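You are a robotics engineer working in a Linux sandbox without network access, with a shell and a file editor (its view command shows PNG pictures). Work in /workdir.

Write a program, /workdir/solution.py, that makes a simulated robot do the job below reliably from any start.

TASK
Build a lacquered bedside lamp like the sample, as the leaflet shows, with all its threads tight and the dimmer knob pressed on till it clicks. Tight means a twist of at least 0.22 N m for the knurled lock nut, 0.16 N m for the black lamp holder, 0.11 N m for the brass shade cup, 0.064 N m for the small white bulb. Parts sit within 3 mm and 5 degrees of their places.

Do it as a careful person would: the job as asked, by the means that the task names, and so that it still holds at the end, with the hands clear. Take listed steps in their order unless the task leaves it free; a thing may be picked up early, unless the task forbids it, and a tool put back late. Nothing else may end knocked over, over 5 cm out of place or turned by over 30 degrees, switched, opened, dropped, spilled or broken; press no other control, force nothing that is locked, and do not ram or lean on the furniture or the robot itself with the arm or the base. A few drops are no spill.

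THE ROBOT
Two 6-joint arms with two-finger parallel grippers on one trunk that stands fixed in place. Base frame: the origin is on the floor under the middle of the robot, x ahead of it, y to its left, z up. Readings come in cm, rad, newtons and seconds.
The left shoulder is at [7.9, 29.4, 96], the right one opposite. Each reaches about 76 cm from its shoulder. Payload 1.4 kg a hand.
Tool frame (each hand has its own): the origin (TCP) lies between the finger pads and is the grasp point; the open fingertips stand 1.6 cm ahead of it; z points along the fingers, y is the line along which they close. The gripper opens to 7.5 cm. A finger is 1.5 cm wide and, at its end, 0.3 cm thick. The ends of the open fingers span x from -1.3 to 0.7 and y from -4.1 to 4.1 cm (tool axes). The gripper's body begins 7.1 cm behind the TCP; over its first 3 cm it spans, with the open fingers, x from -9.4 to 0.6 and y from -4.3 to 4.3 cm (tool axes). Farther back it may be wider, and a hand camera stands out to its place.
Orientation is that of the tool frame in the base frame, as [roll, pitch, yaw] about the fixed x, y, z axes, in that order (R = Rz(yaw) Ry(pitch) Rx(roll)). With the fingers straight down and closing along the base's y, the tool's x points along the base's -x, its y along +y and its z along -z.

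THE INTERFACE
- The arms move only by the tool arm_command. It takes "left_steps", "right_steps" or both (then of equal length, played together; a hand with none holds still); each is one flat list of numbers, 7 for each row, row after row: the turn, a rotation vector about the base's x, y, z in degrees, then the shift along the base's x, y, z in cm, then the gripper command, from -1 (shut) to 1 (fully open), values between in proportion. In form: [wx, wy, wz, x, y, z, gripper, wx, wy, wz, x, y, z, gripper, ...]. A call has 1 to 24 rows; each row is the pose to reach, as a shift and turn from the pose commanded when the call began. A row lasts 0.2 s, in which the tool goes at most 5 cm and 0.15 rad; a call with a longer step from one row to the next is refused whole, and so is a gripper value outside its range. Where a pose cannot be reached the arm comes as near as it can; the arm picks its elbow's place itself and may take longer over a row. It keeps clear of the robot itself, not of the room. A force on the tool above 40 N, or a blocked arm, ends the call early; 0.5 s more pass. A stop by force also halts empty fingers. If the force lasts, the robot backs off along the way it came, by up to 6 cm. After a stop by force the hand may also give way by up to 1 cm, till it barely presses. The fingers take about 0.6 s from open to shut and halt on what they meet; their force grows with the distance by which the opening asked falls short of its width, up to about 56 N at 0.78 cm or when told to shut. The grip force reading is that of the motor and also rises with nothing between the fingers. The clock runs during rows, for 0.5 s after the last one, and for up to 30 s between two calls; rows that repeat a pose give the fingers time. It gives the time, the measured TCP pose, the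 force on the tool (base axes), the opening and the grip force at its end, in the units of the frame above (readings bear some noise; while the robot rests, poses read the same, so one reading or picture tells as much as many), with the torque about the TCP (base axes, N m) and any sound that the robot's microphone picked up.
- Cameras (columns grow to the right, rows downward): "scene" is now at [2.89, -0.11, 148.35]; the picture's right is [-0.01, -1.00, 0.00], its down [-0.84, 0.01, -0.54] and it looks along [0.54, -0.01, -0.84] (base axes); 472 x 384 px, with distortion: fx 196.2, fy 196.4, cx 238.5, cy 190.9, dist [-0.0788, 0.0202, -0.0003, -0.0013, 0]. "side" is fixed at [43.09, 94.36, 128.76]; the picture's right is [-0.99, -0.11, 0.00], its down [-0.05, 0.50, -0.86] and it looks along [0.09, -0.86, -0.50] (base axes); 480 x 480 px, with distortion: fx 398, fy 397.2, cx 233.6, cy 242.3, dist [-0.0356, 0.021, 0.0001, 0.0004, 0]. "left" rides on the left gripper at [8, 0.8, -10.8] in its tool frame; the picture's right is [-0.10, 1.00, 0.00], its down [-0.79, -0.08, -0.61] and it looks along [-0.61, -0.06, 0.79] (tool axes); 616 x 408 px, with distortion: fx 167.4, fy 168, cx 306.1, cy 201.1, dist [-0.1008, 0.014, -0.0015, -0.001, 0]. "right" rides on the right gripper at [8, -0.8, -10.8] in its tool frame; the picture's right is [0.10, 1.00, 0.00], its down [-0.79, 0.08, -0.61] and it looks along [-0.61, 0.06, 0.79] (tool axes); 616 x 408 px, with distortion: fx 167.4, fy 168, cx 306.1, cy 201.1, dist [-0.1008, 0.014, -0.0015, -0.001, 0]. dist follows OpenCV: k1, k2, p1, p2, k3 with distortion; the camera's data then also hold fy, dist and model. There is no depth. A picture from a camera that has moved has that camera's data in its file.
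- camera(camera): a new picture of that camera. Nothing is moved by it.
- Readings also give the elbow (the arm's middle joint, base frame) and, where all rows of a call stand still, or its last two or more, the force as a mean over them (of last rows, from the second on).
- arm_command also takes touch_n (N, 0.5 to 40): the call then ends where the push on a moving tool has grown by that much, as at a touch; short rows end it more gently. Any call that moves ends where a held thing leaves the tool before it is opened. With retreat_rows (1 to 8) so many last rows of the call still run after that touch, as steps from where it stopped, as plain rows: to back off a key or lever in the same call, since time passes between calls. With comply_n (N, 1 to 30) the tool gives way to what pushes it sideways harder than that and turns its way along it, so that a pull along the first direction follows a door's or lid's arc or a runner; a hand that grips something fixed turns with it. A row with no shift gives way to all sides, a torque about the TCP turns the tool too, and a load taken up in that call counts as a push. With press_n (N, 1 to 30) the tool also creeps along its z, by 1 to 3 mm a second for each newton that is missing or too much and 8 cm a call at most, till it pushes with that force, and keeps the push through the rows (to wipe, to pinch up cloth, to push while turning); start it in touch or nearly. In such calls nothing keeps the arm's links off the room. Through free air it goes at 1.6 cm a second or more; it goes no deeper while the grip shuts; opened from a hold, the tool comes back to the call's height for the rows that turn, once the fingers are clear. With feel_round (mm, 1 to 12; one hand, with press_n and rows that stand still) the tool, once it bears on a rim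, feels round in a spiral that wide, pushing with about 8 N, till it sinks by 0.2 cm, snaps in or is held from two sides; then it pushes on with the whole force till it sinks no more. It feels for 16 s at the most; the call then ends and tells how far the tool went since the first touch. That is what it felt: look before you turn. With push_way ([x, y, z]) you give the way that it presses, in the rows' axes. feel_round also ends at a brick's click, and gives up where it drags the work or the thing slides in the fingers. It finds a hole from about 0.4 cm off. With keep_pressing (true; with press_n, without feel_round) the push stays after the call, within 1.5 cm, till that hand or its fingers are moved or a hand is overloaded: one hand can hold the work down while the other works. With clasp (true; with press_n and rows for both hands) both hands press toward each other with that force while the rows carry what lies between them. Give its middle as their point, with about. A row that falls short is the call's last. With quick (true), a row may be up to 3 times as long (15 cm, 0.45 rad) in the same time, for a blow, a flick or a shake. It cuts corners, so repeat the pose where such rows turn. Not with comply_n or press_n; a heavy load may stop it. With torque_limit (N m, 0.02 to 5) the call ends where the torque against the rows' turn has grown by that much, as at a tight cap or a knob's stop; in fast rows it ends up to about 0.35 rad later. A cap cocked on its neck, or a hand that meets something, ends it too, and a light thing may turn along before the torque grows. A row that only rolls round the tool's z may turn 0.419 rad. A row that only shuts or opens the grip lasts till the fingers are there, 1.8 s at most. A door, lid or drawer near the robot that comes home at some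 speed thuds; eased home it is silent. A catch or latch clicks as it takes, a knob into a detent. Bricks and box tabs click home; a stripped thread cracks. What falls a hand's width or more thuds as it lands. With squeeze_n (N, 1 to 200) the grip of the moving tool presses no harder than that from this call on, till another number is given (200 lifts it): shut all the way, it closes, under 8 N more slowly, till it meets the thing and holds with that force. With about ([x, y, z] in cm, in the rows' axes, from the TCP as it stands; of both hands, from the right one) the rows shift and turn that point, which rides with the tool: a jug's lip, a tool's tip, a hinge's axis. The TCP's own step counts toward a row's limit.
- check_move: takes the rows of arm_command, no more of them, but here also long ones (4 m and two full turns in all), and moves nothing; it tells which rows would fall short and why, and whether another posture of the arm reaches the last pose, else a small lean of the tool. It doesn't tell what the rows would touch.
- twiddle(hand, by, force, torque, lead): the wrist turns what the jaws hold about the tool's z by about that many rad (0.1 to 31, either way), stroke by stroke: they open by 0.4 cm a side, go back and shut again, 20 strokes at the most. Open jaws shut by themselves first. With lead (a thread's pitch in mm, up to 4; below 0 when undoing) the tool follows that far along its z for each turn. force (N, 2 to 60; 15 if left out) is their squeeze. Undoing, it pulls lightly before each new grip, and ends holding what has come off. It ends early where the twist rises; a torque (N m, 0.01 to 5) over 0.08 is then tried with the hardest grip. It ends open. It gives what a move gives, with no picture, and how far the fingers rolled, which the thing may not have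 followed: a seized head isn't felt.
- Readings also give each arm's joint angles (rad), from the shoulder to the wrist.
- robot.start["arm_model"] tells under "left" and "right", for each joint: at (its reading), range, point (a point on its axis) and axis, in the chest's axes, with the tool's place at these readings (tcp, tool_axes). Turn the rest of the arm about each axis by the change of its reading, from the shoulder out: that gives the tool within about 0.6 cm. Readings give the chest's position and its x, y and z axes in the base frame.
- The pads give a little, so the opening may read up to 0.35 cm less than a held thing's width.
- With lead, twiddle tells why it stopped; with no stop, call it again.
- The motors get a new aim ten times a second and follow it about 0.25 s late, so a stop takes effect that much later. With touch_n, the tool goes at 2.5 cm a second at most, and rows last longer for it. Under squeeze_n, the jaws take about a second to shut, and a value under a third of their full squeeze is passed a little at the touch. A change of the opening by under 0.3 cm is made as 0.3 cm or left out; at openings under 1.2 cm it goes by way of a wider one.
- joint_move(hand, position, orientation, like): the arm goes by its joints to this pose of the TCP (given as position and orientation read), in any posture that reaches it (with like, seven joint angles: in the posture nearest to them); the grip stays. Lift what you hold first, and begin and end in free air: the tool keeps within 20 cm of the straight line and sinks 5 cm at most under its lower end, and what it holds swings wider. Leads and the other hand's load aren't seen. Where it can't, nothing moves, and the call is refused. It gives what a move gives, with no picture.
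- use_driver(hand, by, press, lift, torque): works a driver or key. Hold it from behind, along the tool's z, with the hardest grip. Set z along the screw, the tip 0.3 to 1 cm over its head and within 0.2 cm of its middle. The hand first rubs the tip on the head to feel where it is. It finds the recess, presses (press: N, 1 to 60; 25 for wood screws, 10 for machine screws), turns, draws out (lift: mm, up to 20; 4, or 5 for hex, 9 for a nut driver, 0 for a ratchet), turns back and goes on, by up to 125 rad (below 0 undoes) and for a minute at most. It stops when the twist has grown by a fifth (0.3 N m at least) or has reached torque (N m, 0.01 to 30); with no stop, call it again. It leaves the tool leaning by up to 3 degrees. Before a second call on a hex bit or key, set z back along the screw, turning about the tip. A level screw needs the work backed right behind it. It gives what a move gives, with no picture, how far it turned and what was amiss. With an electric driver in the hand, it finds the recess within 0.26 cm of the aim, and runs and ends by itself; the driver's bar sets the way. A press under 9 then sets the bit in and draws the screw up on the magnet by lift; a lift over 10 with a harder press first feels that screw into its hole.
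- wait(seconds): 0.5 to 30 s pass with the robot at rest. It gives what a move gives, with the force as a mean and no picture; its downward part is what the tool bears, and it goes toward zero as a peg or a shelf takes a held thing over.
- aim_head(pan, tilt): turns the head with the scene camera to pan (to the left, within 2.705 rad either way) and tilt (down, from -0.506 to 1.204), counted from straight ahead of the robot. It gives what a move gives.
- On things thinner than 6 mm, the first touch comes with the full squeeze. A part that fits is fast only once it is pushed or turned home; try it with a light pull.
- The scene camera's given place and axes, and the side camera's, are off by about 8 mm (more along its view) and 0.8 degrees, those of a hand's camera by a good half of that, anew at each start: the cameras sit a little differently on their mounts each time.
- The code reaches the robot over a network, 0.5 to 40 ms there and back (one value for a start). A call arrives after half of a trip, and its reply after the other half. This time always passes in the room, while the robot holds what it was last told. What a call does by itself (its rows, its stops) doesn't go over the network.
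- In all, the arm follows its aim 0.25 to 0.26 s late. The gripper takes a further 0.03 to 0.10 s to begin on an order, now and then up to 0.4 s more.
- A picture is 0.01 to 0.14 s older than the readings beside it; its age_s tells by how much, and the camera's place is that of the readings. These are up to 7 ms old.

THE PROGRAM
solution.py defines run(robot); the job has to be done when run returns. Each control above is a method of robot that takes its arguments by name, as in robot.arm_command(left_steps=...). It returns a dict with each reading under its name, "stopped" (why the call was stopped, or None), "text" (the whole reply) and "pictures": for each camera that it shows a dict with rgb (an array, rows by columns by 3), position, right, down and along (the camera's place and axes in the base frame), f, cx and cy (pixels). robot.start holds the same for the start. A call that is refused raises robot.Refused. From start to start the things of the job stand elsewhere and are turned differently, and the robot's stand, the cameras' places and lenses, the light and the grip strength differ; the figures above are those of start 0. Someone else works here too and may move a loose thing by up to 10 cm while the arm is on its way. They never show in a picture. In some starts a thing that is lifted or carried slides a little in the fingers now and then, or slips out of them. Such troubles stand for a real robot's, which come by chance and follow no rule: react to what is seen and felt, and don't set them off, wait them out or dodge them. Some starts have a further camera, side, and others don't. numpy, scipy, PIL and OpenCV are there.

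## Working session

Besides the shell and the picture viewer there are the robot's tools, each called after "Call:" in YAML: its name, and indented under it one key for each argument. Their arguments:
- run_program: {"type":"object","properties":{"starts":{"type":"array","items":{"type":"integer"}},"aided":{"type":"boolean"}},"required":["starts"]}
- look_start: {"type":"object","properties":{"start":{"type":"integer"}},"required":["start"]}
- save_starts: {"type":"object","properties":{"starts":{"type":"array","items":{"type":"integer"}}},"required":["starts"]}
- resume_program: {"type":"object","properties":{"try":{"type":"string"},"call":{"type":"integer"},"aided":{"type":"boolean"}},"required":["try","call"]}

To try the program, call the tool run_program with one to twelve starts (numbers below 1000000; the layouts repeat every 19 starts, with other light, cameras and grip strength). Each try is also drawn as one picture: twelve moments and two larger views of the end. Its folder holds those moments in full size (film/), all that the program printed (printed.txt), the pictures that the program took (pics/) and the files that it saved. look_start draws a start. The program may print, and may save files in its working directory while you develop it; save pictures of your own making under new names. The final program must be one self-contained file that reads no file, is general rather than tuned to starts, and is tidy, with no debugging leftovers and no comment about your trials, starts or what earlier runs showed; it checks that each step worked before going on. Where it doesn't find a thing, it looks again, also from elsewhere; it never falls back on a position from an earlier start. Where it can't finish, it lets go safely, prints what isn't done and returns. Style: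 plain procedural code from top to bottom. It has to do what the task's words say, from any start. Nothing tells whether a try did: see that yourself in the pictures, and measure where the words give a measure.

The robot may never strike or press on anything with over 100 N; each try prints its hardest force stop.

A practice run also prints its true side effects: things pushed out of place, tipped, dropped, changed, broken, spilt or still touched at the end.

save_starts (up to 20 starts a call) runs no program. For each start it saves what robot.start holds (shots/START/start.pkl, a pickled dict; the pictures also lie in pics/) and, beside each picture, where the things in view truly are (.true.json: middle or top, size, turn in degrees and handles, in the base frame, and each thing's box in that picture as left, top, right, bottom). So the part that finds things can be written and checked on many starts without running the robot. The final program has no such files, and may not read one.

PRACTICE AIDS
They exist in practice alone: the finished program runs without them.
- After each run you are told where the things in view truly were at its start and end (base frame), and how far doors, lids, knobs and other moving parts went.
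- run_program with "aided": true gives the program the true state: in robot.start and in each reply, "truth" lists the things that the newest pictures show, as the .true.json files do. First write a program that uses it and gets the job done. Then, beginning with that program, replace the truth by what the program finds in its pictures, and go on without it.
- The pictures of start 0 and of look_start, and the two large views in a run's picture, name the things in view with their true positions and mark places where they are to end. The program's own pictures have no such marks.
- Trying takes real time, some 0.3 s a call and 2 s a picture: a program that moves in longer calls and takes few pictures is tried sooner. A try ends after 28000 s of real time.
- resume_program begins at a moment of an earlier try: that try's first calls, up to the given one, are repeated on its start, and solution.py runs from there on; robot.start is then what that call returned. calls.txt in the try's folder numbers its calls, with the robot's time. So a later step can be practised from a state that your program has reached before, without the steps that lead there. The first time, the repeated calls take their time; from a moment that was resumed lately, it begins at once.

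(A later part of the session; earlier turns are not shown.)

```bash
cd /workdir; ls runs | awk -F_ '{print $1}' | sort | uniq -c | tr '\n' ' '; ls runs/031_start98 | grep -v '^p0\|^p1\|^o[0-9]\|^ck' ; for f in dev/t_nut*.py; do echo "## $f"; cat $f; done
```

```text
      1 002       1 003       1 004       1 005       1 006       1 007       1 008      12 009       1 010       1 011       1 012       1 013       1 014       1 015       1 016       6 017       1 018       1 019       1 020       1 021       6 022       8 023       8 024       4 025       1 026      12 027       1 028       2 029       3 030      12 031       6 032 calls.txt
film
film.png
full.txt
log.pkl
pics
printed.txt
solution.py
## dev/t_nut.py
import pickle,sys,glob,re,numpy as np
for d in sys.argv[1:]:
    txt=open(d+'/full.txt').read()
    m=re.search(r'checkpoint neck \d+ call (\d+)',txt); n=re.search(r'checkpoint nut \d+ call (\d+)',txt)
    if not (m and n): continue
    a,b=int(m.group(1)),int(n.group(1))
    L=pickle.load(open(d+'/log.pkl','rb'))
    print('==',d,re.search(r'tight nut.*?\[',txt).group(0))
    rows=[]
    for c,name,kw,r,_ in L:
        if a-2<=c<=b+1 and name=='camera' and kw['camera']=='scene' and r.get('truth') or (c in (a,a-1) and r.get('truth')):
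            T=r['truth']; T=T['things'] if isinstance(T,dict) else T
            g=lambda w:[(t['centre'][2],int(t['yaw']),t['tilt']) for t in T if w in t['name']]
            rows.append(f"{c} nut {g('nut')} neck {g('neck')} blue {g('blue')} red {g('red bead')} vase {g('vase')} cone {g('cone')}")
    for r in rows[:1]+rows[-5:]: print('  ',r)
## dev/t_nut2.py
import pickle,sys,glob,re,numpy as np
sys.path.insert(0,'/workdir/dev');import plot
axs=[plot.Ax('nut - cone vs hand calls'),plot.Ax('neck drag'),plot.Ax('cone turn')]
for di,d in enumerate(sorted(glob.glob('/workdir/runs/024_start*')+glob.glob('/workdir/runs/021_start0'))):
    L=pickle.load(open(d+'/log.pkl','rb'))
    last=None;tot=0;R=[]
    for n,name,kw,r,cmd in L:
        T=r.get('truth') or []
        T=T['things'] if isinstance(T,dict) else T
        o={t['name'].split()[-1]:t for t in T}
        if 'nut' not in o or 'cone' not in o or 'neck' not in o: continue
        t=o['nut']
        if np.hypot(*(np.array(t['centre'])-o['cone']['centre'])[:2])>0.3 or t['tilt']>0 or t['centre'][2]>93.1: continue
        rel=o['cone']['yaw']-t['yaw']
        if last is not None: tot+=(rel-last+40)%360-40
        last=rel
        if tot>2000: R.append((n,tot,o['neck']['yaw'],o['cone']['yaw'],t['yaw'],'holder' in o and o['holder']['centre'][2]>90))
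    R=np.array(R,float)
    U=lambda a:np.degrees(np.unwrap(np.radians(a)))
    print(d, [ (int(a),int(b)) for a,b in zip(R[:,1],U(R[:,3])-R[0,3])][::max(1,len(R)//12)], 'end',R[-1,1],U(R[:,3])[-1]-R[0,3])
    R=R[R[:,5]==0]
    axs[0].add(-(U(R[:,4])-R[0,4]),R[:,1],di,'o-',d.split('/')[-1])
    axs[1].add(R[:,1],U(R[:,2])-R[0,2],di);axs[2].add(R[:,1],U(R[:,3])-R[0,3],di)
plot.save(axs,1200,350)
## dev/t_nut3.py
import pickle,sys,glob,re,numpy as np
np.set_printoptions(precision=2,suppress=True,linewidth=250)
for d in sys.argv[1:]:
    txt=open(d+'/full.txt').read()
    a=txt.find('pick nut'); b=txt.find('\n',txt.find('tight nut'))
    rows=[]
    for l in txt[a:b].split('\n'):
        m=re.search(r'\[\(\[([\d.]+), ([-\d.]+), ([\d.]+)\], ([-\d.]+), (\d+)\)\]',l)
        if m: rows.append((l.split()[1],float(m.group(3)),float(m.group(4)),int(m.group(5)),l))
    k=[i for i,r in enumerate(rows) if r[0]=='rest'][-1]
    pre=[(r[0],r[1],int(r[2]),r[3]) for r in rows[:k+1]][-4:]
    rows=rows[k:]
    th=np.r_[0,np.cumsum([(p[2]-q[2]+30)%360-30 for p,q in zip(rows,rows[1:])])]
    z=np.array([r[1] for r in rows]); z0=z+th*0.15/360
    tw=[float(re.search(r'\] [\d.]+ ([-\d.]+) \[',r[4]).group(1)) for r in rows if r[0]=='stroke']
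    print(d[5:],'end',th[-1],'z0 in',round((z0-0.05)[1:].max(),3),round((z0+0.05)[1:].min(),3),'tilts',sorted({r[3] for r in rows}),pre,np.array(tw[-5:]))
## dev/t_nut4.py
import pickle,sys,glob,re,numpy as np
for d in sys.argv[1:]:
    txt=open(d+'/full.txt').read()
    m=re.search(r'checkpoint neck \d+ call (\d+)',txt); a=int(m.group(1))
    L=pickle.load(open(d+'/log.pkl','rb'))
    T=[r['truth'] for c,name,kw,r,_ in L if c>a and name=='camera' and kw['camera']=='scene' and r.get('truth')][0]
    T=T['things'] if isinstance(T,dict) else T
    st=sorted([t for t in T if t['centre'][2]>76.5 and 'shade' not in t['name']],key=lambda t:t['centre'][2])
    print(d[5:],[(t['name'].split()[-1][:4],t['centre'][2],t['tilt']) for t in st])
print(T[0])
## dev/t_nut5.py
import pickle,sys,glob,re,numpy as np
for d in sys.argv[1:]:
    L=pickle.load(open(d+'/log.pkl','rb'))
    if isinstance(L,dict): continue
    rows=[]
    for c,name,kw,r,_ in L:
        if name=='camera' and r.get('truth'):
            T=r['truth']; T=T['things'] if isinstance(T,dict) else T
            g=lambda w:next((t for t in T if w in t['name'] and t['centre'][2]>76.5),None)
            n,k,cone,h=g('nut'),g('neck'),g('cone'),g('holder')
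            if n and k and cone and n['centre'][2]<93.05: rows.append((c,n['centre'][2],n['yaw'],k['yaw'],cone['yaw'],k['centre'][2],h and h['centre'][2]))
    if not rows: print(d,'none'); continue
    un=lambda i:np.r_[0,np.cumsum([(p[i]-q[i]+120)%360-120 for p,q in zip(rows,rows[1:])])]
    th,nk,cn=un(2),np.r_[0,np.cumsum([(p[3]-q[3]+180)%360-180 for p,q in zip(rows,rows[1:])])],un(4)
    out=[];last=None
    for r,a,b,c in zip(rows,th,nk,cn):
        key=(int(a-c),int(b-c),int(c),r[5])
        if key!=last and (a>1900 or '-a' in d): out.append(f"{r[0]}{'h' if r[6] else ''}:{key}")
        last=key
    print(d[5:],*out[:14],'...',out[-1] if out else '')
    print('    neck early',[int(b-c) for a,b,c in zip(th,nk,cn) if a<1900][::2])
```

```bash
cd /workdir; python3 dev/t_nut5.py runs/024_start* runs/027_start* 2>&1 | grep -v early | cut -c1-420
```

```text
024_start0 470:(1921, -78, 3, 91.0) 472:(1921, -87, 3, 91.0) 476:(2029, -87, 3, 91.0) 478:(2029, -105, 3, 91.0) 482:(2083, -104, 3, 91.0) 515:(2152, -84, 4, 91.0) 558:(2209, -41, 18, 90.9) 599:(2241, -10, 29, 90.9) 655h:(2241, -10, 32, 90.9) 697h:(2242, -10, 32, 90.9) 734h:(2241, -11, 33, 90.9) 834h:(2242, -10, 32, 90.9) 885h:(2241, -11, 33, 90.9) 903h:(2242, -10, 46, 90.9) ... 1017h:(2241, -10, 142, 90.9)
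024_start13 520:(1916, -390, 1, 91.0) 522:(1916, -428, 1, 91.0) 526:(1971, -428, 1, 91.0) 539:(1971, -427, 1, 91.0) 554:(2041, -422, 1, 91.0) 572:(2066, -409, 2, 91.0) 715h:(2066, -410, 3, 91.0) 816h:(2065, -410, 9, 91.0) 822h:(2066, -410, 34, 91.0) 982h:(2065, -410, 34, 91.0) 1003h:(2066, -410, 34, 91.0) 1051h:(2066, -409, 43, 91.0) ... 1051h:(2066, -409, 43, 91.0)
024_start14 748:(1932, -39, 0, 91.0) 750:(1933, -51, 0, 91.0) 754:(2042, -51, 0, 91.0) 756:(2042, -66, 0, 91.0) 760:(2095, -65, 0, 91.0) 798:(2128, -48, 3, 91.0) 802:(2129, -48, 3, 91.0) 877h:(2128, -48, 3, 91.0) 928h:(2128, -49, 4, 91.0) 932h:(2128, -48, 4, 91.0) 966h:(2128, -49, 4, 91.0) 1008h:(2128, -48, 4, 91.0) 1014h:(2128, -49, 4, 91.0) 1032h:(2128, -48, 7, 91.0) ... 1385h:(2128, -48, 143, 91.0)
024_start15 514:(1916, -44, 9, 91.0) 520:(2024, -44, 9, 91.0) 522:(2024, -63, 9, 91.0) 526:(2077, -63, 10, 91.0) 528:(2078, -63, 10, 91.0) 569:(2128, -41, 15, 91.0) 637h:(2128, -41, 19, 91.0) 643h:(2128, -41, 20, 91.0) 649h:(2128, -41, 21, 91.0) 655h:(2128, -41, 22, 91.0) 661h:(2128, -41, 23, 91.0) 667h:(2128, -41, 25, 91.0) 698h:(2128, -41, 27, 91.0) 810h:(2127, -42, 28, 91.0) ... 1019h:(2128, -41, 58, 91.0)
024_start16 560:(1939, -142, 0, 91.0) 562:(1939, -162, 0, 91.0) 566:(2048, -162, 0, 91.0) 568:(2048, -172, 0, 91.0) 572:(2102, -171, 0, 91.0) 608:(2137, -154, 4, 91.0) 669h:(2137, -154, 5, 91.0) 675h:(2138, -154, 6, 91.0) 699h:(2137, -155, 8, 91.0) 867h:(2137, -154, 32, 91.0) 1055h:(2137, -155, 37, 91.0) 1061h:(2137, -154, 37, 91.0) 1067h:(2137, -155, 41, 91.0) 1073h:(2137, -154, 44, 91.0) ... 1094h:(2136, -155, 45, 
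024_start17 582:(1976, -145, 0, 91.0) 584:(1976, -153, 0, 91.0) 588:(2084, -153, 0, 91.0) 590:(2084, -187, 0, 91.0) 594:(2137, -186, 0, 91.0) 629:(2161, -174, 3, 91.0) 843h:(2162, -173, 2, 91.0) 855h:(2161, -174, 3, 91.0) 861h:(2162, -173, 2, 91.0) 879h:(2161, -174, 13, 91.0) 928h:(2162, -173, 12, 91.0) 931h:(2162, -174, 12, 91.0) 934h:(2161, -174, 12, 91.0) 979h:(2162, -174, 12, 91.0) ... 997h:(2162, -173, 18, 91.0)
024_start18 493:(1936, -157, 1, 91.0) 495:(1936, -189, 1, 91.0) 499:(2044, -189, 1, 91.0) 501:(2044, -221, 1, 91.0) 505:(2098, -221, 1, 91.0) 539:(2136, -205, 4, 91.0) 634h:(2137, -204, 4, 91.0) 671h:(2136, -205, 5, 91.0) 779h:(2136, -205, 6, 91.0) 791h:(2136, -205, 28, 91.0) 793h:(2136, -205, 19, 91.0) 863h:(2136, -205, 60, 91.0) 865h:(2136, -205, 59, 91.0) 884h:(2135, -205, 60, 91.0) ... 1009h:(2136, -205, 69, 91.0
024_start5 601:(1929, -49, 2, 91.0) 603:(1929, -57, 2, 91.0) 607:(2037, -57, 2, 91.0) 609:(2037, -63, 2, 91.0) 613:(2090, -63, 2, 91.0) 615:(2091, -63, 2, 91.0) 650:(2141, -47, 5, 91.0) 707h:(2140, -47, 6, 91.0) 792h:(2141, -47, 6, 91.0) 847h:(2140, -47, 6, 91.0) 853h:(2141, -47, 6, 91.0) 859h:(2140, -47, 8, 91.0) 865h:(2140, -47, 9, 91.0) 871h:(2140, -48, 10, 91.0) ... 1079h:(2140, -47, 32, 91.0)
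027_start1 558:(1926, -125, 2, 91.0) 560:(1926, -151, 2, 91.0) 564:(2034, -151, 2, 91.0) 566:(2034, -160, 2, 91.0) 570:(2087, -160, 2, 91.0) 600:(2130, -146, 3, 91.0) 736h:(2130, -146, 4, 91.0) 827h:(2131, -145, 3, 91.0) 1024h:(2131, -146, 3, 91.0) 1030h:(2131, -145, 3, 91.0) ... 1030h:(2131, -145, 3, 91.0)
runs/027_start10 none
027_start11 502:(1969, -175, 0, 91.0) 504:(1969, -204, 0, 91.0) 508:(2076, -204, 0, 91.0) 510:(2076, -222, 0, 91.0) 514:(2130, -221, 0, 91.0) 542:(2170, -209, 1, 91.0) 546:(2169, -210, 2, 91.0) 679h:(2169, -210, 3, 91.0) 871h:(2170, -209, 4, 91.0) 979h:(2169, -210, 5, 91.0) ... 979h:(2169, -210, 5, 91.0)
027_start12 515:(2006, -173, 0, 91.0) 517:(2006, -184, 0, 91.0) 521:(2060, -183, 0, 91.0) 560:(2129, -152, 2, 90.9) 573:(2154, -137, 3, 90.9) 650h:(2155, -136, 3, 90.9) 698h:(2154, -137, 4, 90.9) 752h:(2155, -136, 3, 90.9) 772h:(2154, -136, 3, 90.9) 782h:(2154, -137, 3, 90.9) 931h:(2154, -136, 3, 91.0) 933h:(2154, -137, 4, 91.0) 939h:(2154, -137, 4, 90.9) ... 939h:(2154, -137, 4, 90.9)
027_start15 485:(1923, -190, 0, 91.0) 487:(1923, -225, 0, 91.0) 491:(2031, -225, 0, 91.0) 493:(2032, -256, 0, 91.0) 497:(2085, -256, 0, 91.0) 524:(2120, -245, 0, 91.0) 550h:(2120, -244, 0, 91.0) 579h:(2119, -245, 1, 91.0) 748h:(2120, -245, 1, 91.0) 828h:(2119, -245, 2, 91.0) 1045h:(2119, -246, 2, 91.0) 1115h:(2119, -245, 2, 91.0) ... 1115h:(2119, -245, 2, 91.0)
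027_start2 568:(1974, -192, 0, 91.0) 570:(1974, -228, 0, 91.0) 574:(2082, -228, 0, 91.0) 576:(2082, -242, 0, 91.0) 580:(2135, -241, 0, 91.0) 619:(2204, -208, 2, 90.9) 631:(2225, -194, 3, 90.9) 935h:(2225, -194, 4, 90.9) 1021h:(2224, -194, 4, 90.9) 1133h:(2225, -194, 3, 90.9) 1182h:(2224, -195, 4, 90.9) ... 1182h:(2224, -195, 4, 90.9)
027_start3 499:(1905, -75, 4, 91.0) 501:(1905, -81, 4, 91.0) 505:(2013, -81, 4, 91.0) 507:(2013, -100, 4, 91.0) 511:(2121, -100, 4, 91.0) 513:(2121, -110, 4, 91.0) 517:(2175, -110, 4, 91.0) 519:(2176, -110, 4, 91.0) 554:(2245, -84, 5, 91.0) 570:(2279, -63, 6, 90.9) 574:(2279, -62, 6, 90.9) 607h:(2279, -63, 6, 90.9) 623h:(2279, -62, 6, 90.9) 635h:(2279, -63, 8, 90.9) ... 1495h:(2278, -64, 22, 91.0)
027_start4 568:(1936, -265, 0, 91.0) 570:(1936, -301, 0, 91.0) 574:(2044, -301, 0, 91.0) 576:(2044, -334, 0, 91.0) 580:(2095, -333, 0, 91.0) 602:(2115, -326, 0, 91.0) 606:(2115, -325, 0, 91.0) 737h:(2115, -326, 1, 91.0) 857h:(2115, -325, 1, 91.0) 931h:(2114, -326, 2, 91.0) 1203h:(2115, -325, 1, 91.0) 1215h:(2114, -326, 2, 91.0) 1227h:(2115, -326, 2, 91.0) 1239h:(2114, -326, 3, 91.0) ... 1239h:(2114, -326, 3, 91.0)
027_start6 477:(1913, -163, 0, 91.0) 479:(1913, -183, 0, 91.0) 483:(2020, -183, 0, 91.0) 485:(2020, -196, 0, 91.0) 489:(2074, -195, 0, 91.0) 526:(2144, -170, 2, 91.0) 540:(2171, -153, 3, 90.9) 544:(2172, -153, 3, 90.9) 693h:(2172, -153, 4, 90.9) 762h:(2172, -152, 4, 90.9) 774h:(2171, -153, 5, 90.9) 780h:(2172, -153, 4, 90.9) 792h:(2172, -152, 4, 90.9) 822h:(2172, -153, 4, 90.9) ... 964h:(2171, -153, 6, 90.9)
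027_start7 581:(1934, -144, 0, 91.0) 583:(1934, -154, 0, 91.0) 587:(2041, -155, 1, 91.0) 589:(2041, -183, 1, 91.0) 593:(2094, -182, 1, 91.0) 595:(2095, -181, 1, 91.0) 616:(2117, -173, 1, 91.0) 704h:(2117, -173, 2, 91.0) 857h:(2117, -173, 3, 91.0) 1028h:(2116, -174, 4, 91.0) 1034h:(2116, -173, 4, 91.0) 1040h:(2117, -173, 4, 91.0) ... 1040h:(2117, -173, 4, 91.0)
027_start8 677:(1959, -86, 1, 91.0) 679:(1958, -93, 1, 91.0) 683:(2013, -93, 1, 91.0) 720:(2083, -65, 2, 90.9) 736:(2115, -44, 4, 90.9) 809h:(2116, -44, 4, 90.9) 966h:(2115, -45, 5, 90.9) 972h:(2116, -44, 4, 90.9) 978h:(2115, -45, 5, 90.9) 1270h:(2115, -44, 5, 90.9) 1300h:(2114, -45, 6, 90.9) ... 1300h:(2114, -45, 6, 90.9)
027_start9 460:(1977, -160, 1, 91.0) 462:(1977, -194, 1, 91.0) 466:(2085, -194, 1, 91.0) 468:(2085, -202, 1, 91.0) 472:(2139, -201, 1, 91.0) 493:(2155, -195, 1, 91.0) 497:(2156, -195, 1, 91.0) 564h:(2155, -196, 2, 91.0) 576h:(2155, -195, 4, 91.0) 582h:(2155, -195, 7, 91.0) 594h:(2155, -195, 10, 91.0) 600h:(2155, -195, 12, 91.0) 632h:(2155, -195, 16, 91.0) 686h:(2155, -195, 17, 91.0) ... 786h:(2155, -195, 18, 91.0)
```

```bash
cd /workdir; for d in runs/031_start*; do echo $d; grep -A1 -E "window|tight nut" $d/full.txt | grep -E "window 2[0-9]{3}|tight nut" | cut -c1-260; done; for d in runs/032*; do grep -E "window|tight" $d/full.txt | cut -c1-300; done
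```

```text
runs/031_start100
580    tight nut 10 2169 45 6 [0.05 0.12 0.1  0.1  0.1  0.15 0.17 0.16 0.21 0.21 0.21 0.31 0.4  0.45] 
runs/031_start102
511    window 2196 [0.07 0.05 0.05 0.14 0.13 0.17 0.14 0.12 0.12 0.15 0.19 0.18 0.18 0.19 0.19 0.21 0.24 0.23 0.24 0.2  0.14 0.17] 
525    tight nut 10 2229 33 18 [0.36 0.19 0.25 0.32 0.41 0.3  0.31 0.33 0.35 0.44] 
runs/031_start104
493    tight nut 10 2139 15 3 [0.32 0.26 0.37 0.41] 
runs/031_start105
487    tight nut 10 2157 33 9 [0.06 0.07 0.16 0.14 0.15 0.21 0.29 0.33 0.41 0.45] 
runs/031_start108
557    window 2196 [0.01 0.05 0.06 0.08 0.08 0.08 0.1  0.1  0.11 0.1  0.14 0.13 0.16 0.18 0.2  0.19 0.19 0.19 0.22 0.18 0.21] 
571    tight nut 10 2229 33 12 [0.26 0.22 0.24 0.28 0.29 0.27 0.29 0.33 0.35 0.36] 
runs/031_start109
508    tight nut 10 2142 18 6 [0.22 0.28 0.3  0.39 0.44] 
runs/031_start110
487    window 2196 [0.   0.07 0.04 0.04 0.12 0.08 0.11 0.11 0.16 0.13 0.16 0.19 0.12 0.2  0.2  0.14 0.17 0.17 0.22 0.17 0.18] 
503    tight nut 10 2235 39 12 [0.2  0.19 0.1  0.21 0.25 0.31 0.27 0.3  0.38 0.32 0.35 0.35] 
runs/031_start111
468    tight nut 10 2166 42 3 [0.02 0.07 0.04 0.12 0.17 0.13 0.2  0.26 0.25 0.27 0.46 0.5 ] 
runs/031_start112
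479    tight nut 10 2142 18 3 [0.22 0.27 0.27 0.41 0.51] 
runs/031_start113
557    tight nut 10 2154 30 6 [0.15 0.08 0.1  0.12 0.19 0.18 0.28 0.37 0.36] 
runs/031_start95
503    window 2196 [0.05 0.09 0.05 0.06 0.04 0.08 0.09 0.1  0.08 0.12 0.13 0.09 0.13 0.13 0.13 0.15 0.12 0.12 0.11 0.12 0.16 0.09] 
525    tight nut 10 2253 57 18 [0.18 0.29 0.16 0.13 0.25 0.22 0.25 0.35 0.27 0.3  0.34 0.27 0.33 0.35 0.29 0.32 0.3  0.4 ] 
runs/031_start98
523    window 2196 [0.11 0.1  0.1  0.16 0.11 0.12 0.14 0.14 0.17 0.16 0.16 0.17 0.21 0.23 0.27 0.24 0.28 0.26 0.25 0.22 0.27 0.25 0.26] 
534    tight nut 10 2220 24 18 [0.31 0.3  0.28 0.33 0.29 0.35 0.38] 
210    tight nut 10 2169 45 6 [0.02 0.05 0.07 0.13 0.15 0.2  0.16 0.23 0.32 0.34 0.32 0.43 0.52] [([49.9, 5.0, 92.1], 34.0, 0)]
228    tight nut 10 2166 42 3 [0.03 0.1  0.09 0.18 0.19 0.22 0.26 0.3  0.31 0.28 0.46 0.56] [([50.0, 4.7, 92.1], -180.0, 0)]
218    tight nut 10 2178 54 9 [0.04 0.08 0.05 0.08 0.   0.06 0.08 0.14 0.16 0.24 0.23 0.28 0.32 0.33 0.53 0.52] [([49.8, 0.1, 92.1], -16.0, 0)]
236    tight nut 10 2184 60 6 [ 0.03  0.04 -0.    0.02  0.1   0.13  0.19  0.19  0.19  0.26  0.32  0.34  0.3   0.51  0.52] [([54.7, 10.0, 92.1], -43.0, 0)]
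212    tight nut 10 2166 42 3 [0.01 0.09 0.1  0.15 0.22 0.25 0.24 0.27 0.28 0.29 0.42 0.45] [([49.8, 0.2, 92.1], -77.0, 0)]
```

```bash
cd /workdir; python3 dev/t_nut3.py $(for d in runs/027_start* runs/032_start*; do grep -q "tight nut" $d/full.txt && echo $d; done) 2>&1 | cut -c1-330; for d in runs/027_start*; do echo $d; grep -E "window 2[0-9]{3}|tight nut" $d/full.txt | cut -c1-230; done
```

```text
027_start1 end 2145.0 z0 in 93.003 93.008 tilts [0] [('sunk', 93.0, 163, 0), ('rest', 93.0, 163, 0)] [0.15 0.16 0.16 0.17 0.15]
027_start11 end 2143.0 z0 in 93.003 93.008 tilts [0] [('sunk', 93.3, 166, 1), ('rest', 93.0, 165, 0)] [0.2  0.18 0.22 0.19 0.19]
027_start12 end 2215.0 z0 in 93.005 93.01 tilts [0] [('sunk', 93.4, 65, 2), ('rest', 93.0, 66, 0)] [0.2  0.17 0.19 0.18 0.16]
027_start15 end 2142.0 z0 in 93.005 93.01 tilts [0] [('sunk', 93.1, -37, 3), ('rest', 93.0, -37, 0)] [0.16 0.19 0.16 0.16 0.14]
027_start2 end 2217.0 z0 in 93.002 93.008 tilts [0] [('sunk', 93.4, -144, 0), ('rest', 93.0, -144, 0)] [0.21 0.19 0.19 0.2  0.16]
027_start3 end 2213.0 z0 in 93.005 93.01 tilts [0] [('sunk', 93.0, -89, 0), ('rest', 93.0, -89, 0)] [0.18 0.18 0.18 0.18 0.15]
027_start4 end 2143.0 z0 in 93.003 93.008 tilts [0] [('sunk', 93.1, -143, 1), ('rest', 93.0, -144, 0)] [0.19 0.17 0.2  0.2  0.19]
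027_start6 end 2208.0 z0 in 93.006 93.011 tilts [0] [('sunk', 93.3, 137, 3), ('rest', 93.0, 137, 0)] [0.18 0.18 0.21 0.21 0.15]
027_start7 end 2144.0 z0 in 93.002 93.007 tilts [0] [('sunk', 93.4, 39, 3), ('rest', 93.0, 39, 0)] [0.2  0.16 0.18 0.15 0.18]
027_start8 end 2216.0 z0 in 93.002 93.007 tilts [0] [('sunk', 93.2, -6, 2), ('rest', 93.0, -5, 0)] [0.23 0.15 0.2  0.14 0.15]
027_start9 end 2145.0 z0 in 93.003 93.01 tilts [0] [('sunk', 93.1, -170, 1), ('rest', 93.0, -170, 0)] [0.18 0.19 0.19 0.24 0.25]
032_start102 end 2164.0 z0 in 93.006 93.011 tilts [0] [('sunk', 93.0, 38, 0), ('rest', 93.0, 38, 0)] [0.18 0.17 0.2  0.19 0.08]
032_start104 end 2166.0 z0 in 93.002 93.008 tilts [0] [('sunk', 93.1, -174, 4), ('rest', 93.0, -174, 0)] [0.19 0.23 0.19 0.22 0.11]
032_start105 end 2164.0 z0 in 93.002 93.007 tilts [0] [('sunk', 93.0, -12, 0), ('rest', 93.0, -12, 0)] [0.23 0.19 0.19 0.15 0.09]
032_start110 end 2167.0 z0 in 93.006 93.011 tilts [0] [('sunk', 93.4, -37, 2), ('rest', 93.0, -36, 0)] [0.2  0.19 0.16 0.18 0.1 ]
032_start98 end 2165.0 z0 in 93.002 93.007 tilts [0] [('sunk', 93.6, -67, 1), ('rest', 93.0, -72, 0)] [0.18 0.17 0.18 0.19 0.08]
runs/027_start1
600    tight nut 10 2169 45 9 [0.05 0.09 0.11 0.1  0.16 0.12 0.08 0.15 0.2  0.24 0.28 0.33 0.41 0.49] [([54.8, -0.1, 92.1], 178.0, 0)]
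runs/027_start10
runs/027_start11
542    tight nut 10 2166 42 9 [0.03 0.06 0.04 0.07 0.11 0.11 0.21 0.19 0.33 0.29 0.38 0.44] [([49.9, 5.0, 92.1], -178.0, 0)]
runs/027_start12
560    window 2196 [0.09 0.11 0.13 0.16 0.14 0.13 0.1  0.09 0.17 0.09 0.19 0.21 0.17 0.27 0.19 0.22 0.25 0.22 0.24 0.35 0.17 0.18 0.28] [([50.0, 0.0, 92.1], 37.0, 0)]
573    tight nut 10 2223 27 15 [0.3  0.32 0.23 0.28 0.33 0.29 0.34 0.37] [([50.0, 0.0, 92.1], 11.0, 0)]
runs/027_start15
524    tight nut 10 2160 36 6 [0.07 0.06 0.08 0.07 0.09 0.2  0.21 0.25 0.31 0.36 0.41] [([55.0, 10.0, 92.1], -19.0, 0)]
runs/027_start2
619    window 2196 [0.12 0.12 0.1  0.13 0.12 0.12 0.14 0.22 0.14 0.14 0.17 0.21 0.22 0.23 0.18 0.22 0.26 0.22 0.23 0.29 0.25 0.19 0.18] [([50.0, 0.0, 92.1], -179.0, 0)]
631    tight nut 10 2220 24 9 [0.27 0.29 0.27 0.31 0.33 0.36 0.38] [([50.0, 0.0, 92.1], 159.0, 0)]
runs/027_start3
554    window 2196 [0.02 0.   0.06 0.07 0.1  0.06 0.08 0.1  0.12 0.16 0.15 0.12 0.15 0.14 0.17 0.27 0.19 0.19 0.18 0.15 0.18] [([50.1, -0.4, 92.1], -107.0, 0)]
570    tight nut 10 2232 36 12 [0.2  0.16 0.19 0.23 0.25 0.26 0.31 0.3  0.3  0.43 0.35] [([50.1, -0.4, 92.1], -142.0, 0)]
runs/027_start4
602    tight nut 10 2145 21 9 [0.17 0.24 0.3  0.29 0.4  0.46] [([55.0, 0.0, 92.1], -127.0, 0)]
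runs/027_start6
526    window 2196 [0.03 0.03 0.09 0.09 0.1  0.14 0.09 0.12 0.14 0.18 0.21 0.2  0.25 0.18 0.26 0.14 0.21 0.21 0.24 0.22 0.23] [([45.0, 5.1, 92.1], 117.0, 0)]
540    tight nut 10 2226 30 6 [0.23 0.18 0.28 0.25 0.26 0.24 0.32 0.38 0.35] [([45.0, 5.1, 92.1], 89.0, 0)]
runs/027_start7
616    tight nut 10 2148 24 3 [0.06 0.08 0.18 0.21 0.26 0.41 0.5 ] [([50.0, 5.0, 92.1], 55.0, 0)]
runs/027_start8
720    window 2196 [0.   0.02 0.09 0.07 0.13 0.15 0.12 0.12 0.15 0.17 0.15 0.14 0.17 0.2  0.22 0.25 0.33 0.21 0.27 0.17 0.26] [([45.0, 4.9, 92.1], -27.0, 0)]
736    tight nut 10 2232 36 18 [0.25 0.22 0.23 0.26 0.33 0.29 0.36 0.34 0.34 0.39 0.38] [([45.0, 5.0, 92.1], -61.0, 0)]
runs/027_start9
493    tight nut 10 2142 18 6 [0.25 0.22 0.31 0.42 0.5 ] [([50.0, 5.0, 92.1], -155.0, 0)]
```

```bash
cd /workdir; cat dev/off.py; cat dev/t_plan.py; sed -n 1,5p runs/031_start98/calls.txt | cut -c1-300; grep -n "leant" -r runs/0[23]*/printed.txt runs/0[23]*/calls.txt runs/0[23]*/full.txt | cut -c1-250 | head -20; awk '$1>=868 && $1<=915' runs/031_start98/full.txt | cut -c1-220
```

```text
"""offline harness: loads src/*.py, replays pictures of a logged run"""
import sys, glob, pickle, json, time
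sys.path.insert(0,'/workdir/dev')
for f in sorted(glob.glob('/workdir/src/*.py')): exec(compile(open(f).read(),f,'exec'),globals())
from camlib import truth
from PIL import Image
np.set_printoptions(precision=3,suppress=True,linewidth=220)
class Fake:
    pass
def survey_pictures(s):
    L=pickle.load(open(glob.glob(f'/workdir/runs/00[89]_start{s}')[0]+'/log.pkl','rb'))
    r=Fake(); r.start=L['start']; ARM.clear(); THINGS.clear(); STATE.clear(); STATE['calibrated']=False
    set_up_arms(r); reset_belief(); pics=[]
    for name,kw,rep in L['log']:
        if name=='camera': pics.append(develop(rep['pictures'][kw['camera']],kw['camera']))
        else: read(rep)
    return pics
def tile(ims,cols,out='/workdir/v/m.png'):
    h=max(i.shape[0] for i in ims);w=max(i.shape[1] for i in ims)
    W=np.zeros((h*((len(ims)+cols-1)//cols),w*cols,3),np.uint8)
    for k,i in enumerate(ims): W[k//cols*h:k//cols*h+i.shape[0],k%cols*w:k%cols*w+i.shape[1]]=i
    Image.fromarray(W).save(out)
COL=dict(red=(255,0,0),yellow=(255,255,0),green=(0,255,0),blue=(0,0,255),black=(255,0,255),white=(0,255,255))
def kind_of(n):
    for k in KINDS:
        if k in n and not (k=='shade' and 'amber' not in n): return k
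def check(s):
    P=[];Q=[];bad=[]
    for T in truth(s):
        k=kind_of(T['name']);c=np.array(T['centre'][:2])
        cand=[apply(pose_of(t),[0,0,2.8*(k=='bulb')])[:2] for t in placed_things() if t['kind']==k]
        d=[np.linalg.norm(p-c) for p in cand]
        if not d or min(d)>3: bad.append(k);continue
        P.append(cand[np.argmin(d)]);Q.append(c)
    P=np.array(P);Q=np.array(Q);A=np.c_[np.tile(np.eye(2),(len(P),1)),((P-P.mean(0))[:,::-1]*[-1,1]).ravel(),(P-P.mean(0)).ravel()]
    x=np.linalg.lstsq(A,(Q-P).ravel(),rcond=None)[0];e=(Q-P).ravel()-A@x
    return bad+[t['kind'] for t in THINGS if t['anchor'] is None],x,np.abs(e).max().round(2),e.std().round(3)
def draw(p,scale=1):
    im=cv2.resize((p['colours']*190).clip(0,255).astype(np.uint8),None,fx=scale,fy=scale,interpolation=cv2.INTER_CUBIC)
    ls=[l for t in placed_things() for l in outlines(p,t['kind'],room_pose(t,p["tools"])[0])]
    if p['camera'] in HANDS: ls+=[outline(p,apply(p['tools'][p['camera']][0],f)) for f in fingers(p[p['camera']]['width'])]
    for l in ls:
        if l:
            for u in l[1]: cv2.circle(im,tuple(((u+.5)*scale-.5).round().astype(int).tolist()),int(scale>2),(0,255,255),-1)
    return im[::-1,::-1] if p['camera'] in HANDS else im
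def load_state(f):
    """loads pNNNN.pkl: returns pictures, restores the state"""
    pics,a,b,t,s=pickle.load(open(f,'rb'))
    ARM.clear();ARM.update(a);BELIEF.update(b);THINGS[:]=t;STATE.update(s)
    for p in pics: p['colours']=p['rgb'].astype(np.float32)/ARM.get(p['camera'],STATE)['white']
    return pics
def rect(p,P,half=2.5,n=300,marks=(),gain=190,grid=False):
    """upright view of the plane through P facing the camera; marks: list of 3D point arrays"""
    C=p['pose'][:3,3];d=P-C;D=np.linalg.norm(d);d=d/D
    r=np.cross(d,[0,0,1]);r/=np.linalg.norm(r);u=np.cross(d,r)
    g=np.linspace(-half,half,n);X,Y=np.meshgrid(g,g)
    uv=project(p,P+X[...,None]*r+Y[...,None]*u).astype(np.float32)
    im=(cv2.remap(p['colours'],uv[...,0],uv[...,1],cv2.INTER_CUBIC)*gain).clip(0,255).astype(np.uint8)
    for M in marks:
        M=np.atleast_2d(M);V=(M-C)*(D/((M-C)@d))[:,None]+C-P
        for x,y in zip(V@r,V@u): cv2.circle(im,(int(round((x/half+1)*(n-1)/2)),int(round((y/half+1)*(n-1)/2))),1,(0,255,255),-1)
    return im
def marks_of(p,t):
    return [l[0] for l in outlines(p,t['kind'],room_pose(t,p['tools'])[0]) if l]
def log(*a,level=1): print(*a)
import sys; sys.path.insert(0,'/workdir/dev')
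from off import *
import off
PIN=float(__import__('os').environ.get('PIN',165))
off.log=lambda *a,**k: None
def load(s):
    _load(s)
    for t in THINGS: t.setdefault("tried",[])
def _load(s):
    a,b,t,st=pickle.load(open(f'/workdir/dev/st{s}.pkl' if isinstance(s,int) else s,'rb')); ARM.clear();ARM.update(a);BELIEF.update(b);THINGS[:]=t;STATE.update(st)
def desc(t,g): return f"{g[0][0]}{g[1]}/{wrapped(g[2]-shoulder_bearing(g[0],waist_of(t))):.0f}{'n' if g[3]<GRIPS[t['kind']][0]+1.5 else ''}"
def sim_fetch(t):
    out=''
    for _ in range(7):
        g=plan_grip(t)
        if g: return out+desc(t,g)+(f"({STATE['cost']:.1f})" if STATE['cost']>2.5 else ''),g
        g=plan_shift(t)
        try: sh,g=(t,g) if g else in_the_way(t)
        except Trouble as e: return out+f'NONE{waist_of(t)[:2].round()}',None
        out+=f"[SHIFT {sh['kind']} {desc(sh,g)} {waist_of(sh)[:2].round()}"
        held=held_frame(sh,grip_pose(sh,g[1],g[2])); tool=plan_setting(sh,g[0],held)
        if tool is None: return out+'NOSPOT',None
        pose=tool@held; out+=f"->{pose[:3,3].round(1)} z{pose[2,2]:.2f}]"
        if sh['kind']=='bulb': put(sh,lying_bulb(apply(pose,3.6*UP),np.radians(heading_of(-pose[:3,2]))),[0]*6)
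        else: put(sh,frame([*pose[:2,3],TABLE]),[0]*6)
    return out+'LOOP',None
def strokes(t,hand):
    qs=[posture_for(hand,turning_pose(hand,t,a)) for a in (54,27,0,-27,-54)]
    if any(q is None for q in qs): return ' UNREACH'
    o=other(hand); heading=-75*side_of(o); g=posture_for(o,hand_pose(on_lamp(21)-24*level_way(heading),15,heading))
    if g is None: return ' NOSTAND'
    gap=min(clearance(hand,q,hand_points(hand,7.5),arm_cylinders(o,g),0) for q in qs)
    c1=clearance(o,g,hand_points(o,7.5),obstacles())
    c2=min(clearance(hand,q,hand_points(hand,7.5),obstacles([u['name'] for u in THINGS if u['on']=='base']+[first('base')['name']])) for q in qs)
    el=min(q[2] for q in qs)
    return f" !gap{gap:.1f},{c1:.1f},{c2:.1f},el{el:.2f}" if min(gap,c1,c2)<3 or el<0.6 else ''
if __name__=='__main__':
  for s in sys.argv[1:]:
    load(int(s) if s.isdigit() else s); out=[]; t0=time.time(); slow=0
    for t in THINGS[:17]:
        k=t['kind']
        if k=='knob':
            THINGS.append(dict(name='pin',kind='pin',level=0)); put(first('pin'),frame(4.7*level_way(PIN)+2.5*UP),[0]*6,'base')
        if t['anchor'] is None: out.append(k+' MISSING'); continue
        t1=time.time(); d,g=sim_fetch(t); slow=max(slow,time.time()-t1)
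        if k=='knob' and g:
            held=held_frame(t,grip_pose(t,g[1],g[2])); a=approach_pose(g[0],t,held)
            d+=' c%.1f'%clearance(g[0],posture_for(g[0],raised(a,-1.5)),np.vstack([spread(p,2) for p in BODY]),obstacles([t['name']]))
        t['turned']=0; put_on_lamp(t)
        if k in THREADS:
            d+=''.join(h[0]+strokes(t,h) for h in HANDS if strokes(t,h)); t['turned']=9999; put_on_lamp(t)
        out.append(k[:4]+':'+d)
        if g: STATE['busy']=g[0]
    print(s,on_lamp(0)[:2].round(),*out,round(time.time()-t0),round(slow),flush=True)
1 2.4 s arm_command
2 7.2 s arm_command
3 7.2 s camera
4 10.1 s arm_command
5 10.1 s camera
runs/031_start98/full.txt:595:878    >> 878 arm_command ['the right forearm leant on something, up to 6 N']
runs/031_start98/full.txt:598:880    >> 880 arm_command ['the right forearm leant on something, up to 6 N']
runs/031_start98/full.txt:600:881    >> 881 arm_command ['the right forearm leant on something, up to 5 N']
runs/031_start98/full.txt:602:882    >> 882 arm_command ['the right forearm leant on something, up to 5 N']
runs/031_start98/full.txt:604:883    >> 883 arm_command ['the right forearm leant on something, up to 5 N']
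runs/031_start98/full.txt:606:884    >> 884 arm_command ['the right forearm leant on something, up to 5 N']
runs/031_start98/full.txt:608:885    >> 885 arm_command ['the right forearm leant on something, up to 5 N']
runs/031_start98/full.txt:610:886    >> 886 arm_command ['the right forearm leant on something, up to 5 N']
runs/031_start98/full.txt:612:887    >> 887 arm_command ['the right forearm leant on something, up to 5 N']
runs/031_start98/full.txt:614:888    >> 888 arm_command ['the right forearm leant on something, up to 5 N']
runs/031_start98/full.txt:617:889    >> 889 arm_command ['the right forearm leant on something, up to 6 N']
runs/031_start98/full.txt:619:890    >> 890 arm_command ['the right forearm leant on something, up to 7 N']
runs/031_start98/full.txt:621:891    >> 891 arm_command ['the right forearm leant on something, up to 7 N']
runs/031_start98/full.txt:623:892    >> 892 arm_command ['the right forearm leant on something, up to 7 N']
runs/031_start98/full.txt:625:893    >> 893 arm_command ['the right forearm leant on something, up to 7 N']
runs/031_start98/full.txt:627:894    >> 894 arm_command ['the right forearm leant on something, up to 7 N']
runs/031_start98/full.txt:629:895    >> 895 arm_command ['the right forearm leant on something, up to 7 N']
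runs/031_start98/full.txt:631:896    >> 896 arm_command ['the right forearm leant on something, up to 7 N']
runs/031_start98/full.txt:633:897    >> 897 arm_command ['the right forearm leant on something, up to 7 N']
runs/031_start98/full.txt:635:898    >> 898 arm_command ['the right forearm leant on something, up to 7 N']
868     settle [0.39 0.01 0.14] [ -6.11  17.49   7.48  -6.8    9.8  -12.64]
869     settle [-0.18 -0.15  0.07] [ -1.92   1.08   1.84 -10.51  15.66  -0.85]
870     settle [0.14 0.01 0.1 ] [-1.44  1.   -2.31 14.61  1.08  1.31]
870     settle [-0.16 -0.13 -0.6 ] [-1.44  1.   -2.31 14.61  1.08  1.31]
871     settle [ 0.05 -0.06 -0.06] [-1.62 17.21 -0.24  2.05 -1.13 -0.83]
874   pick bulb 13 right -10 95.26 4.45 3.25 [ 43.35 -18.26  75.3 ] [-0.39  0.92  0.  ]
877   bulb 2.69 [ 42.07 -15.22  75.3 ] (array([ 41.63, -14.08,  75.3 ]), 109.62) [ 3.23 -4.85 17.08]
878    >> 878 arm_command ['the right forearm leant on something, up to 6 N']
879   low None [0. 0.]
879     settle [ 0.48  0.49 -0.09] [  8.66  21.96 -20.72 -22.52  -9.02   9.9 ]
880    >> 880 arm_command ['the right forearm leant on something, up to 6 N']
880     settle [ 0.48  0.48 -0.12] [  0.56   1.81  -0.46 -43.51  -1.85  -2.99]
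881    >> 881 arm_command ['the right forearm leant on something, up to 5 N']
881     settle [ 0.44  0.46 -0.11] [  0.13   0.19  -0.47 -47.84  -0.56   0.46]
882    >> 882 arm_command ['the right forearm leant on something, up to 5 N']
882     settle [ 0.33  0.38 -0.03] [  0.16  -0.3   -2.8  -41.81   0.96   2.24]
883    >> 883 arm_command ['the right forearm leant on something, up to 5 N']
883     settle [ 0.28  0.35 -0.03] [ -0.15  -1.55   1.87 -49.04  -0.31  -1.  ]
884    >> 884 arm_command ['the right forearm leant on something, up to 5 N']
884     settle [0.22 0.33 0.01] [ -0.68  -0.18  -1.92 -43.61  -1.16  -1.06]
885    >> 885 arm_command ['the right forearm leant on something, up to 5 N']
885     settle [0.23 0.24 0.06] [ -0.27   0.26  -0.62 -45.52 -11.31   0.52]
886    >> 886 arm_command ['the right forearm leant on something, up to 5 N']
886     settle [0.24 0.25 0.09] [  0.12   1.05  -2.61 -43.96  -0.55   0.43]
887    >> 887 arm_command ['the right forearm leant on something, up to 5 N']
887     settle [0.16 0.2  0.11] [ -0.25  -0.95  -0.   -43.96  -1.2   -1.65]
888    >> 888 arm_command ['the right forearm leant on something, up to 5 N']
888     settle [0.01 0.12 0.14] [  0.91  -0.97  -1.4  -37.13   0.56   1.63]
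888     settle [-0.27 -0.07 -0.56] [  0.91  -0.97  -1.4  -37.13   0.56   1.63]
889    >> 889 arm_command ['the right forearm leant on something, up to 6 N']
889     settle [-0.2  -0.03 -0.42] [-1.17 28.91 -0.41  0.03  1.11 -0.8 ]
890    >> 890 arm_command ['the right forearm leant on something, up to 7 N']
890     settle [-0.19 -0.04 -0.4 ] [-0.36 31.9  -0.71  0.96  0.03  0.65]
891    >> 891 arm_command ['the right forearm leant on something, up to 7 N']
891     settle [-0.16 -0.06 -0.38] [-0.86 33.97  0.03 -0.64  0.24 -1.02]
892    >> 892 arm_command ['the right forearm leant on something, up to 7 N']
892     settle [-0.16 -0.08 -0.37] [-0.41 35.35  0.62 -0.09 -0.02 -0.41]
893    >> 893 arm_command ['the right forearm leant on something, up to 7 N']
893     settle [-0.16 -0.09 -0.36] [ 1.12 37.84 -1.3   1.81 -0.23  1.29]
894    >> 894 arm_command ['the right forearm leant on something, up to 7 N']
894     settle [-0.16 -0.09 -0.37] [ 0.14 37.98  0.53 -0.49  0.01  0.14]
895    >> 895 arm_command ['the right forearm leant on something, up to 7 N']
895     settle [-0.16 -0.1  -0.36] [ 0.   38.72 -0.07  0.3  -0.    0.  ]
896    >> 896 arm_command ['the right forearm leant on something, up to 7 N']
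896     settle [-0.17 -0.11 -0.36] [ 0.28 38.83  0.93 -0.39  0.01  0.29]
897    >> 897 arm_command ['the right forearm leant on something, up to 7 N']
897     settle [-0.2  -0.13 -0.36] [-0.15 40.07 -0.15  1.87  0.31 -1.91]
898    >> 898 arm_command ['the right forearm leant on something, up to 7 N']
898     settle [-0.25 -0.14 -0.36] [-0.82 40.09  0.43  1.7  -0.59 -0.52]
899    >> 899 arm_command ['the right forearm leant on something, up to 7 N']
899     settle [-0.24 -0.14 -0.35] [ 0.41 41.25 -0.68  0.39  0.02  0.41]
900    >> 900 arm_command ['the right forearm leant on something, up to 7 N']
900     settle [-0.25 -0.17 -0.34] [ 1.22 41.25 -1.04  2.24  0.78  2.35]
901    >> 901 arm_command ['the right forearm leant on something, up to 7 N']
901     settle [-0.27 -0.17 -0.33] [-1.57 39.36  1.79 -0.57 -0.07 -1.58]
902    >> 902 arm_command ['the right forearm leant on something, up to 7 N']
903    >> 903 arm_command ['the right forearm leant on something, up to 7 N']
904    >> 904 arm_command ['the right forearm leant on something, up to 7 N']
904   gripped 2.56 22.5 [3.2  0.   1.92] [-0.99  0.   -0.16]
905    >> 905 arm_command ['the right forearm leant on something, up to 6 N']
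906   lifted (0.37, 39) 2.56 [ 0.02  0.12  0.08 -0.    0.02  0.03]
906     via [ 38.86  -4.26 104.06]
908     watch 10 15 1.51
913     follow bulb 13 0.25 0.24 [ 0.   -0.    1.   -0.01 -0.   -0.03]
913     follow base 17 0.54 0.54 [ 0.    0.    1.   -0.02  0.03  0.  ]
913   over (0.55, 48) (0.75, 31) (0.31, 41) None [ 0.05  0.15  0.04 -0.01  0.04  0.03] [49.   -0.59] 0.32 [0.02 0.02]
913    absent [np.float64(0.1111111111111111), np.float64(0.22807017543859648)]
913     settle [ 0.27 -0.17 -0.34] [-2.34  0.98  0.7  -1.69 -3.34 -0.03]
914     settle [-0.01 -0.07  0.64] [  0.38  16.07  -0.06 -33.06  14.94  -0.  ]
915     settle [-0.04  0.06  0.27] [ -1.4  -22.55   1.26  16.48  10.36   0.33]
```

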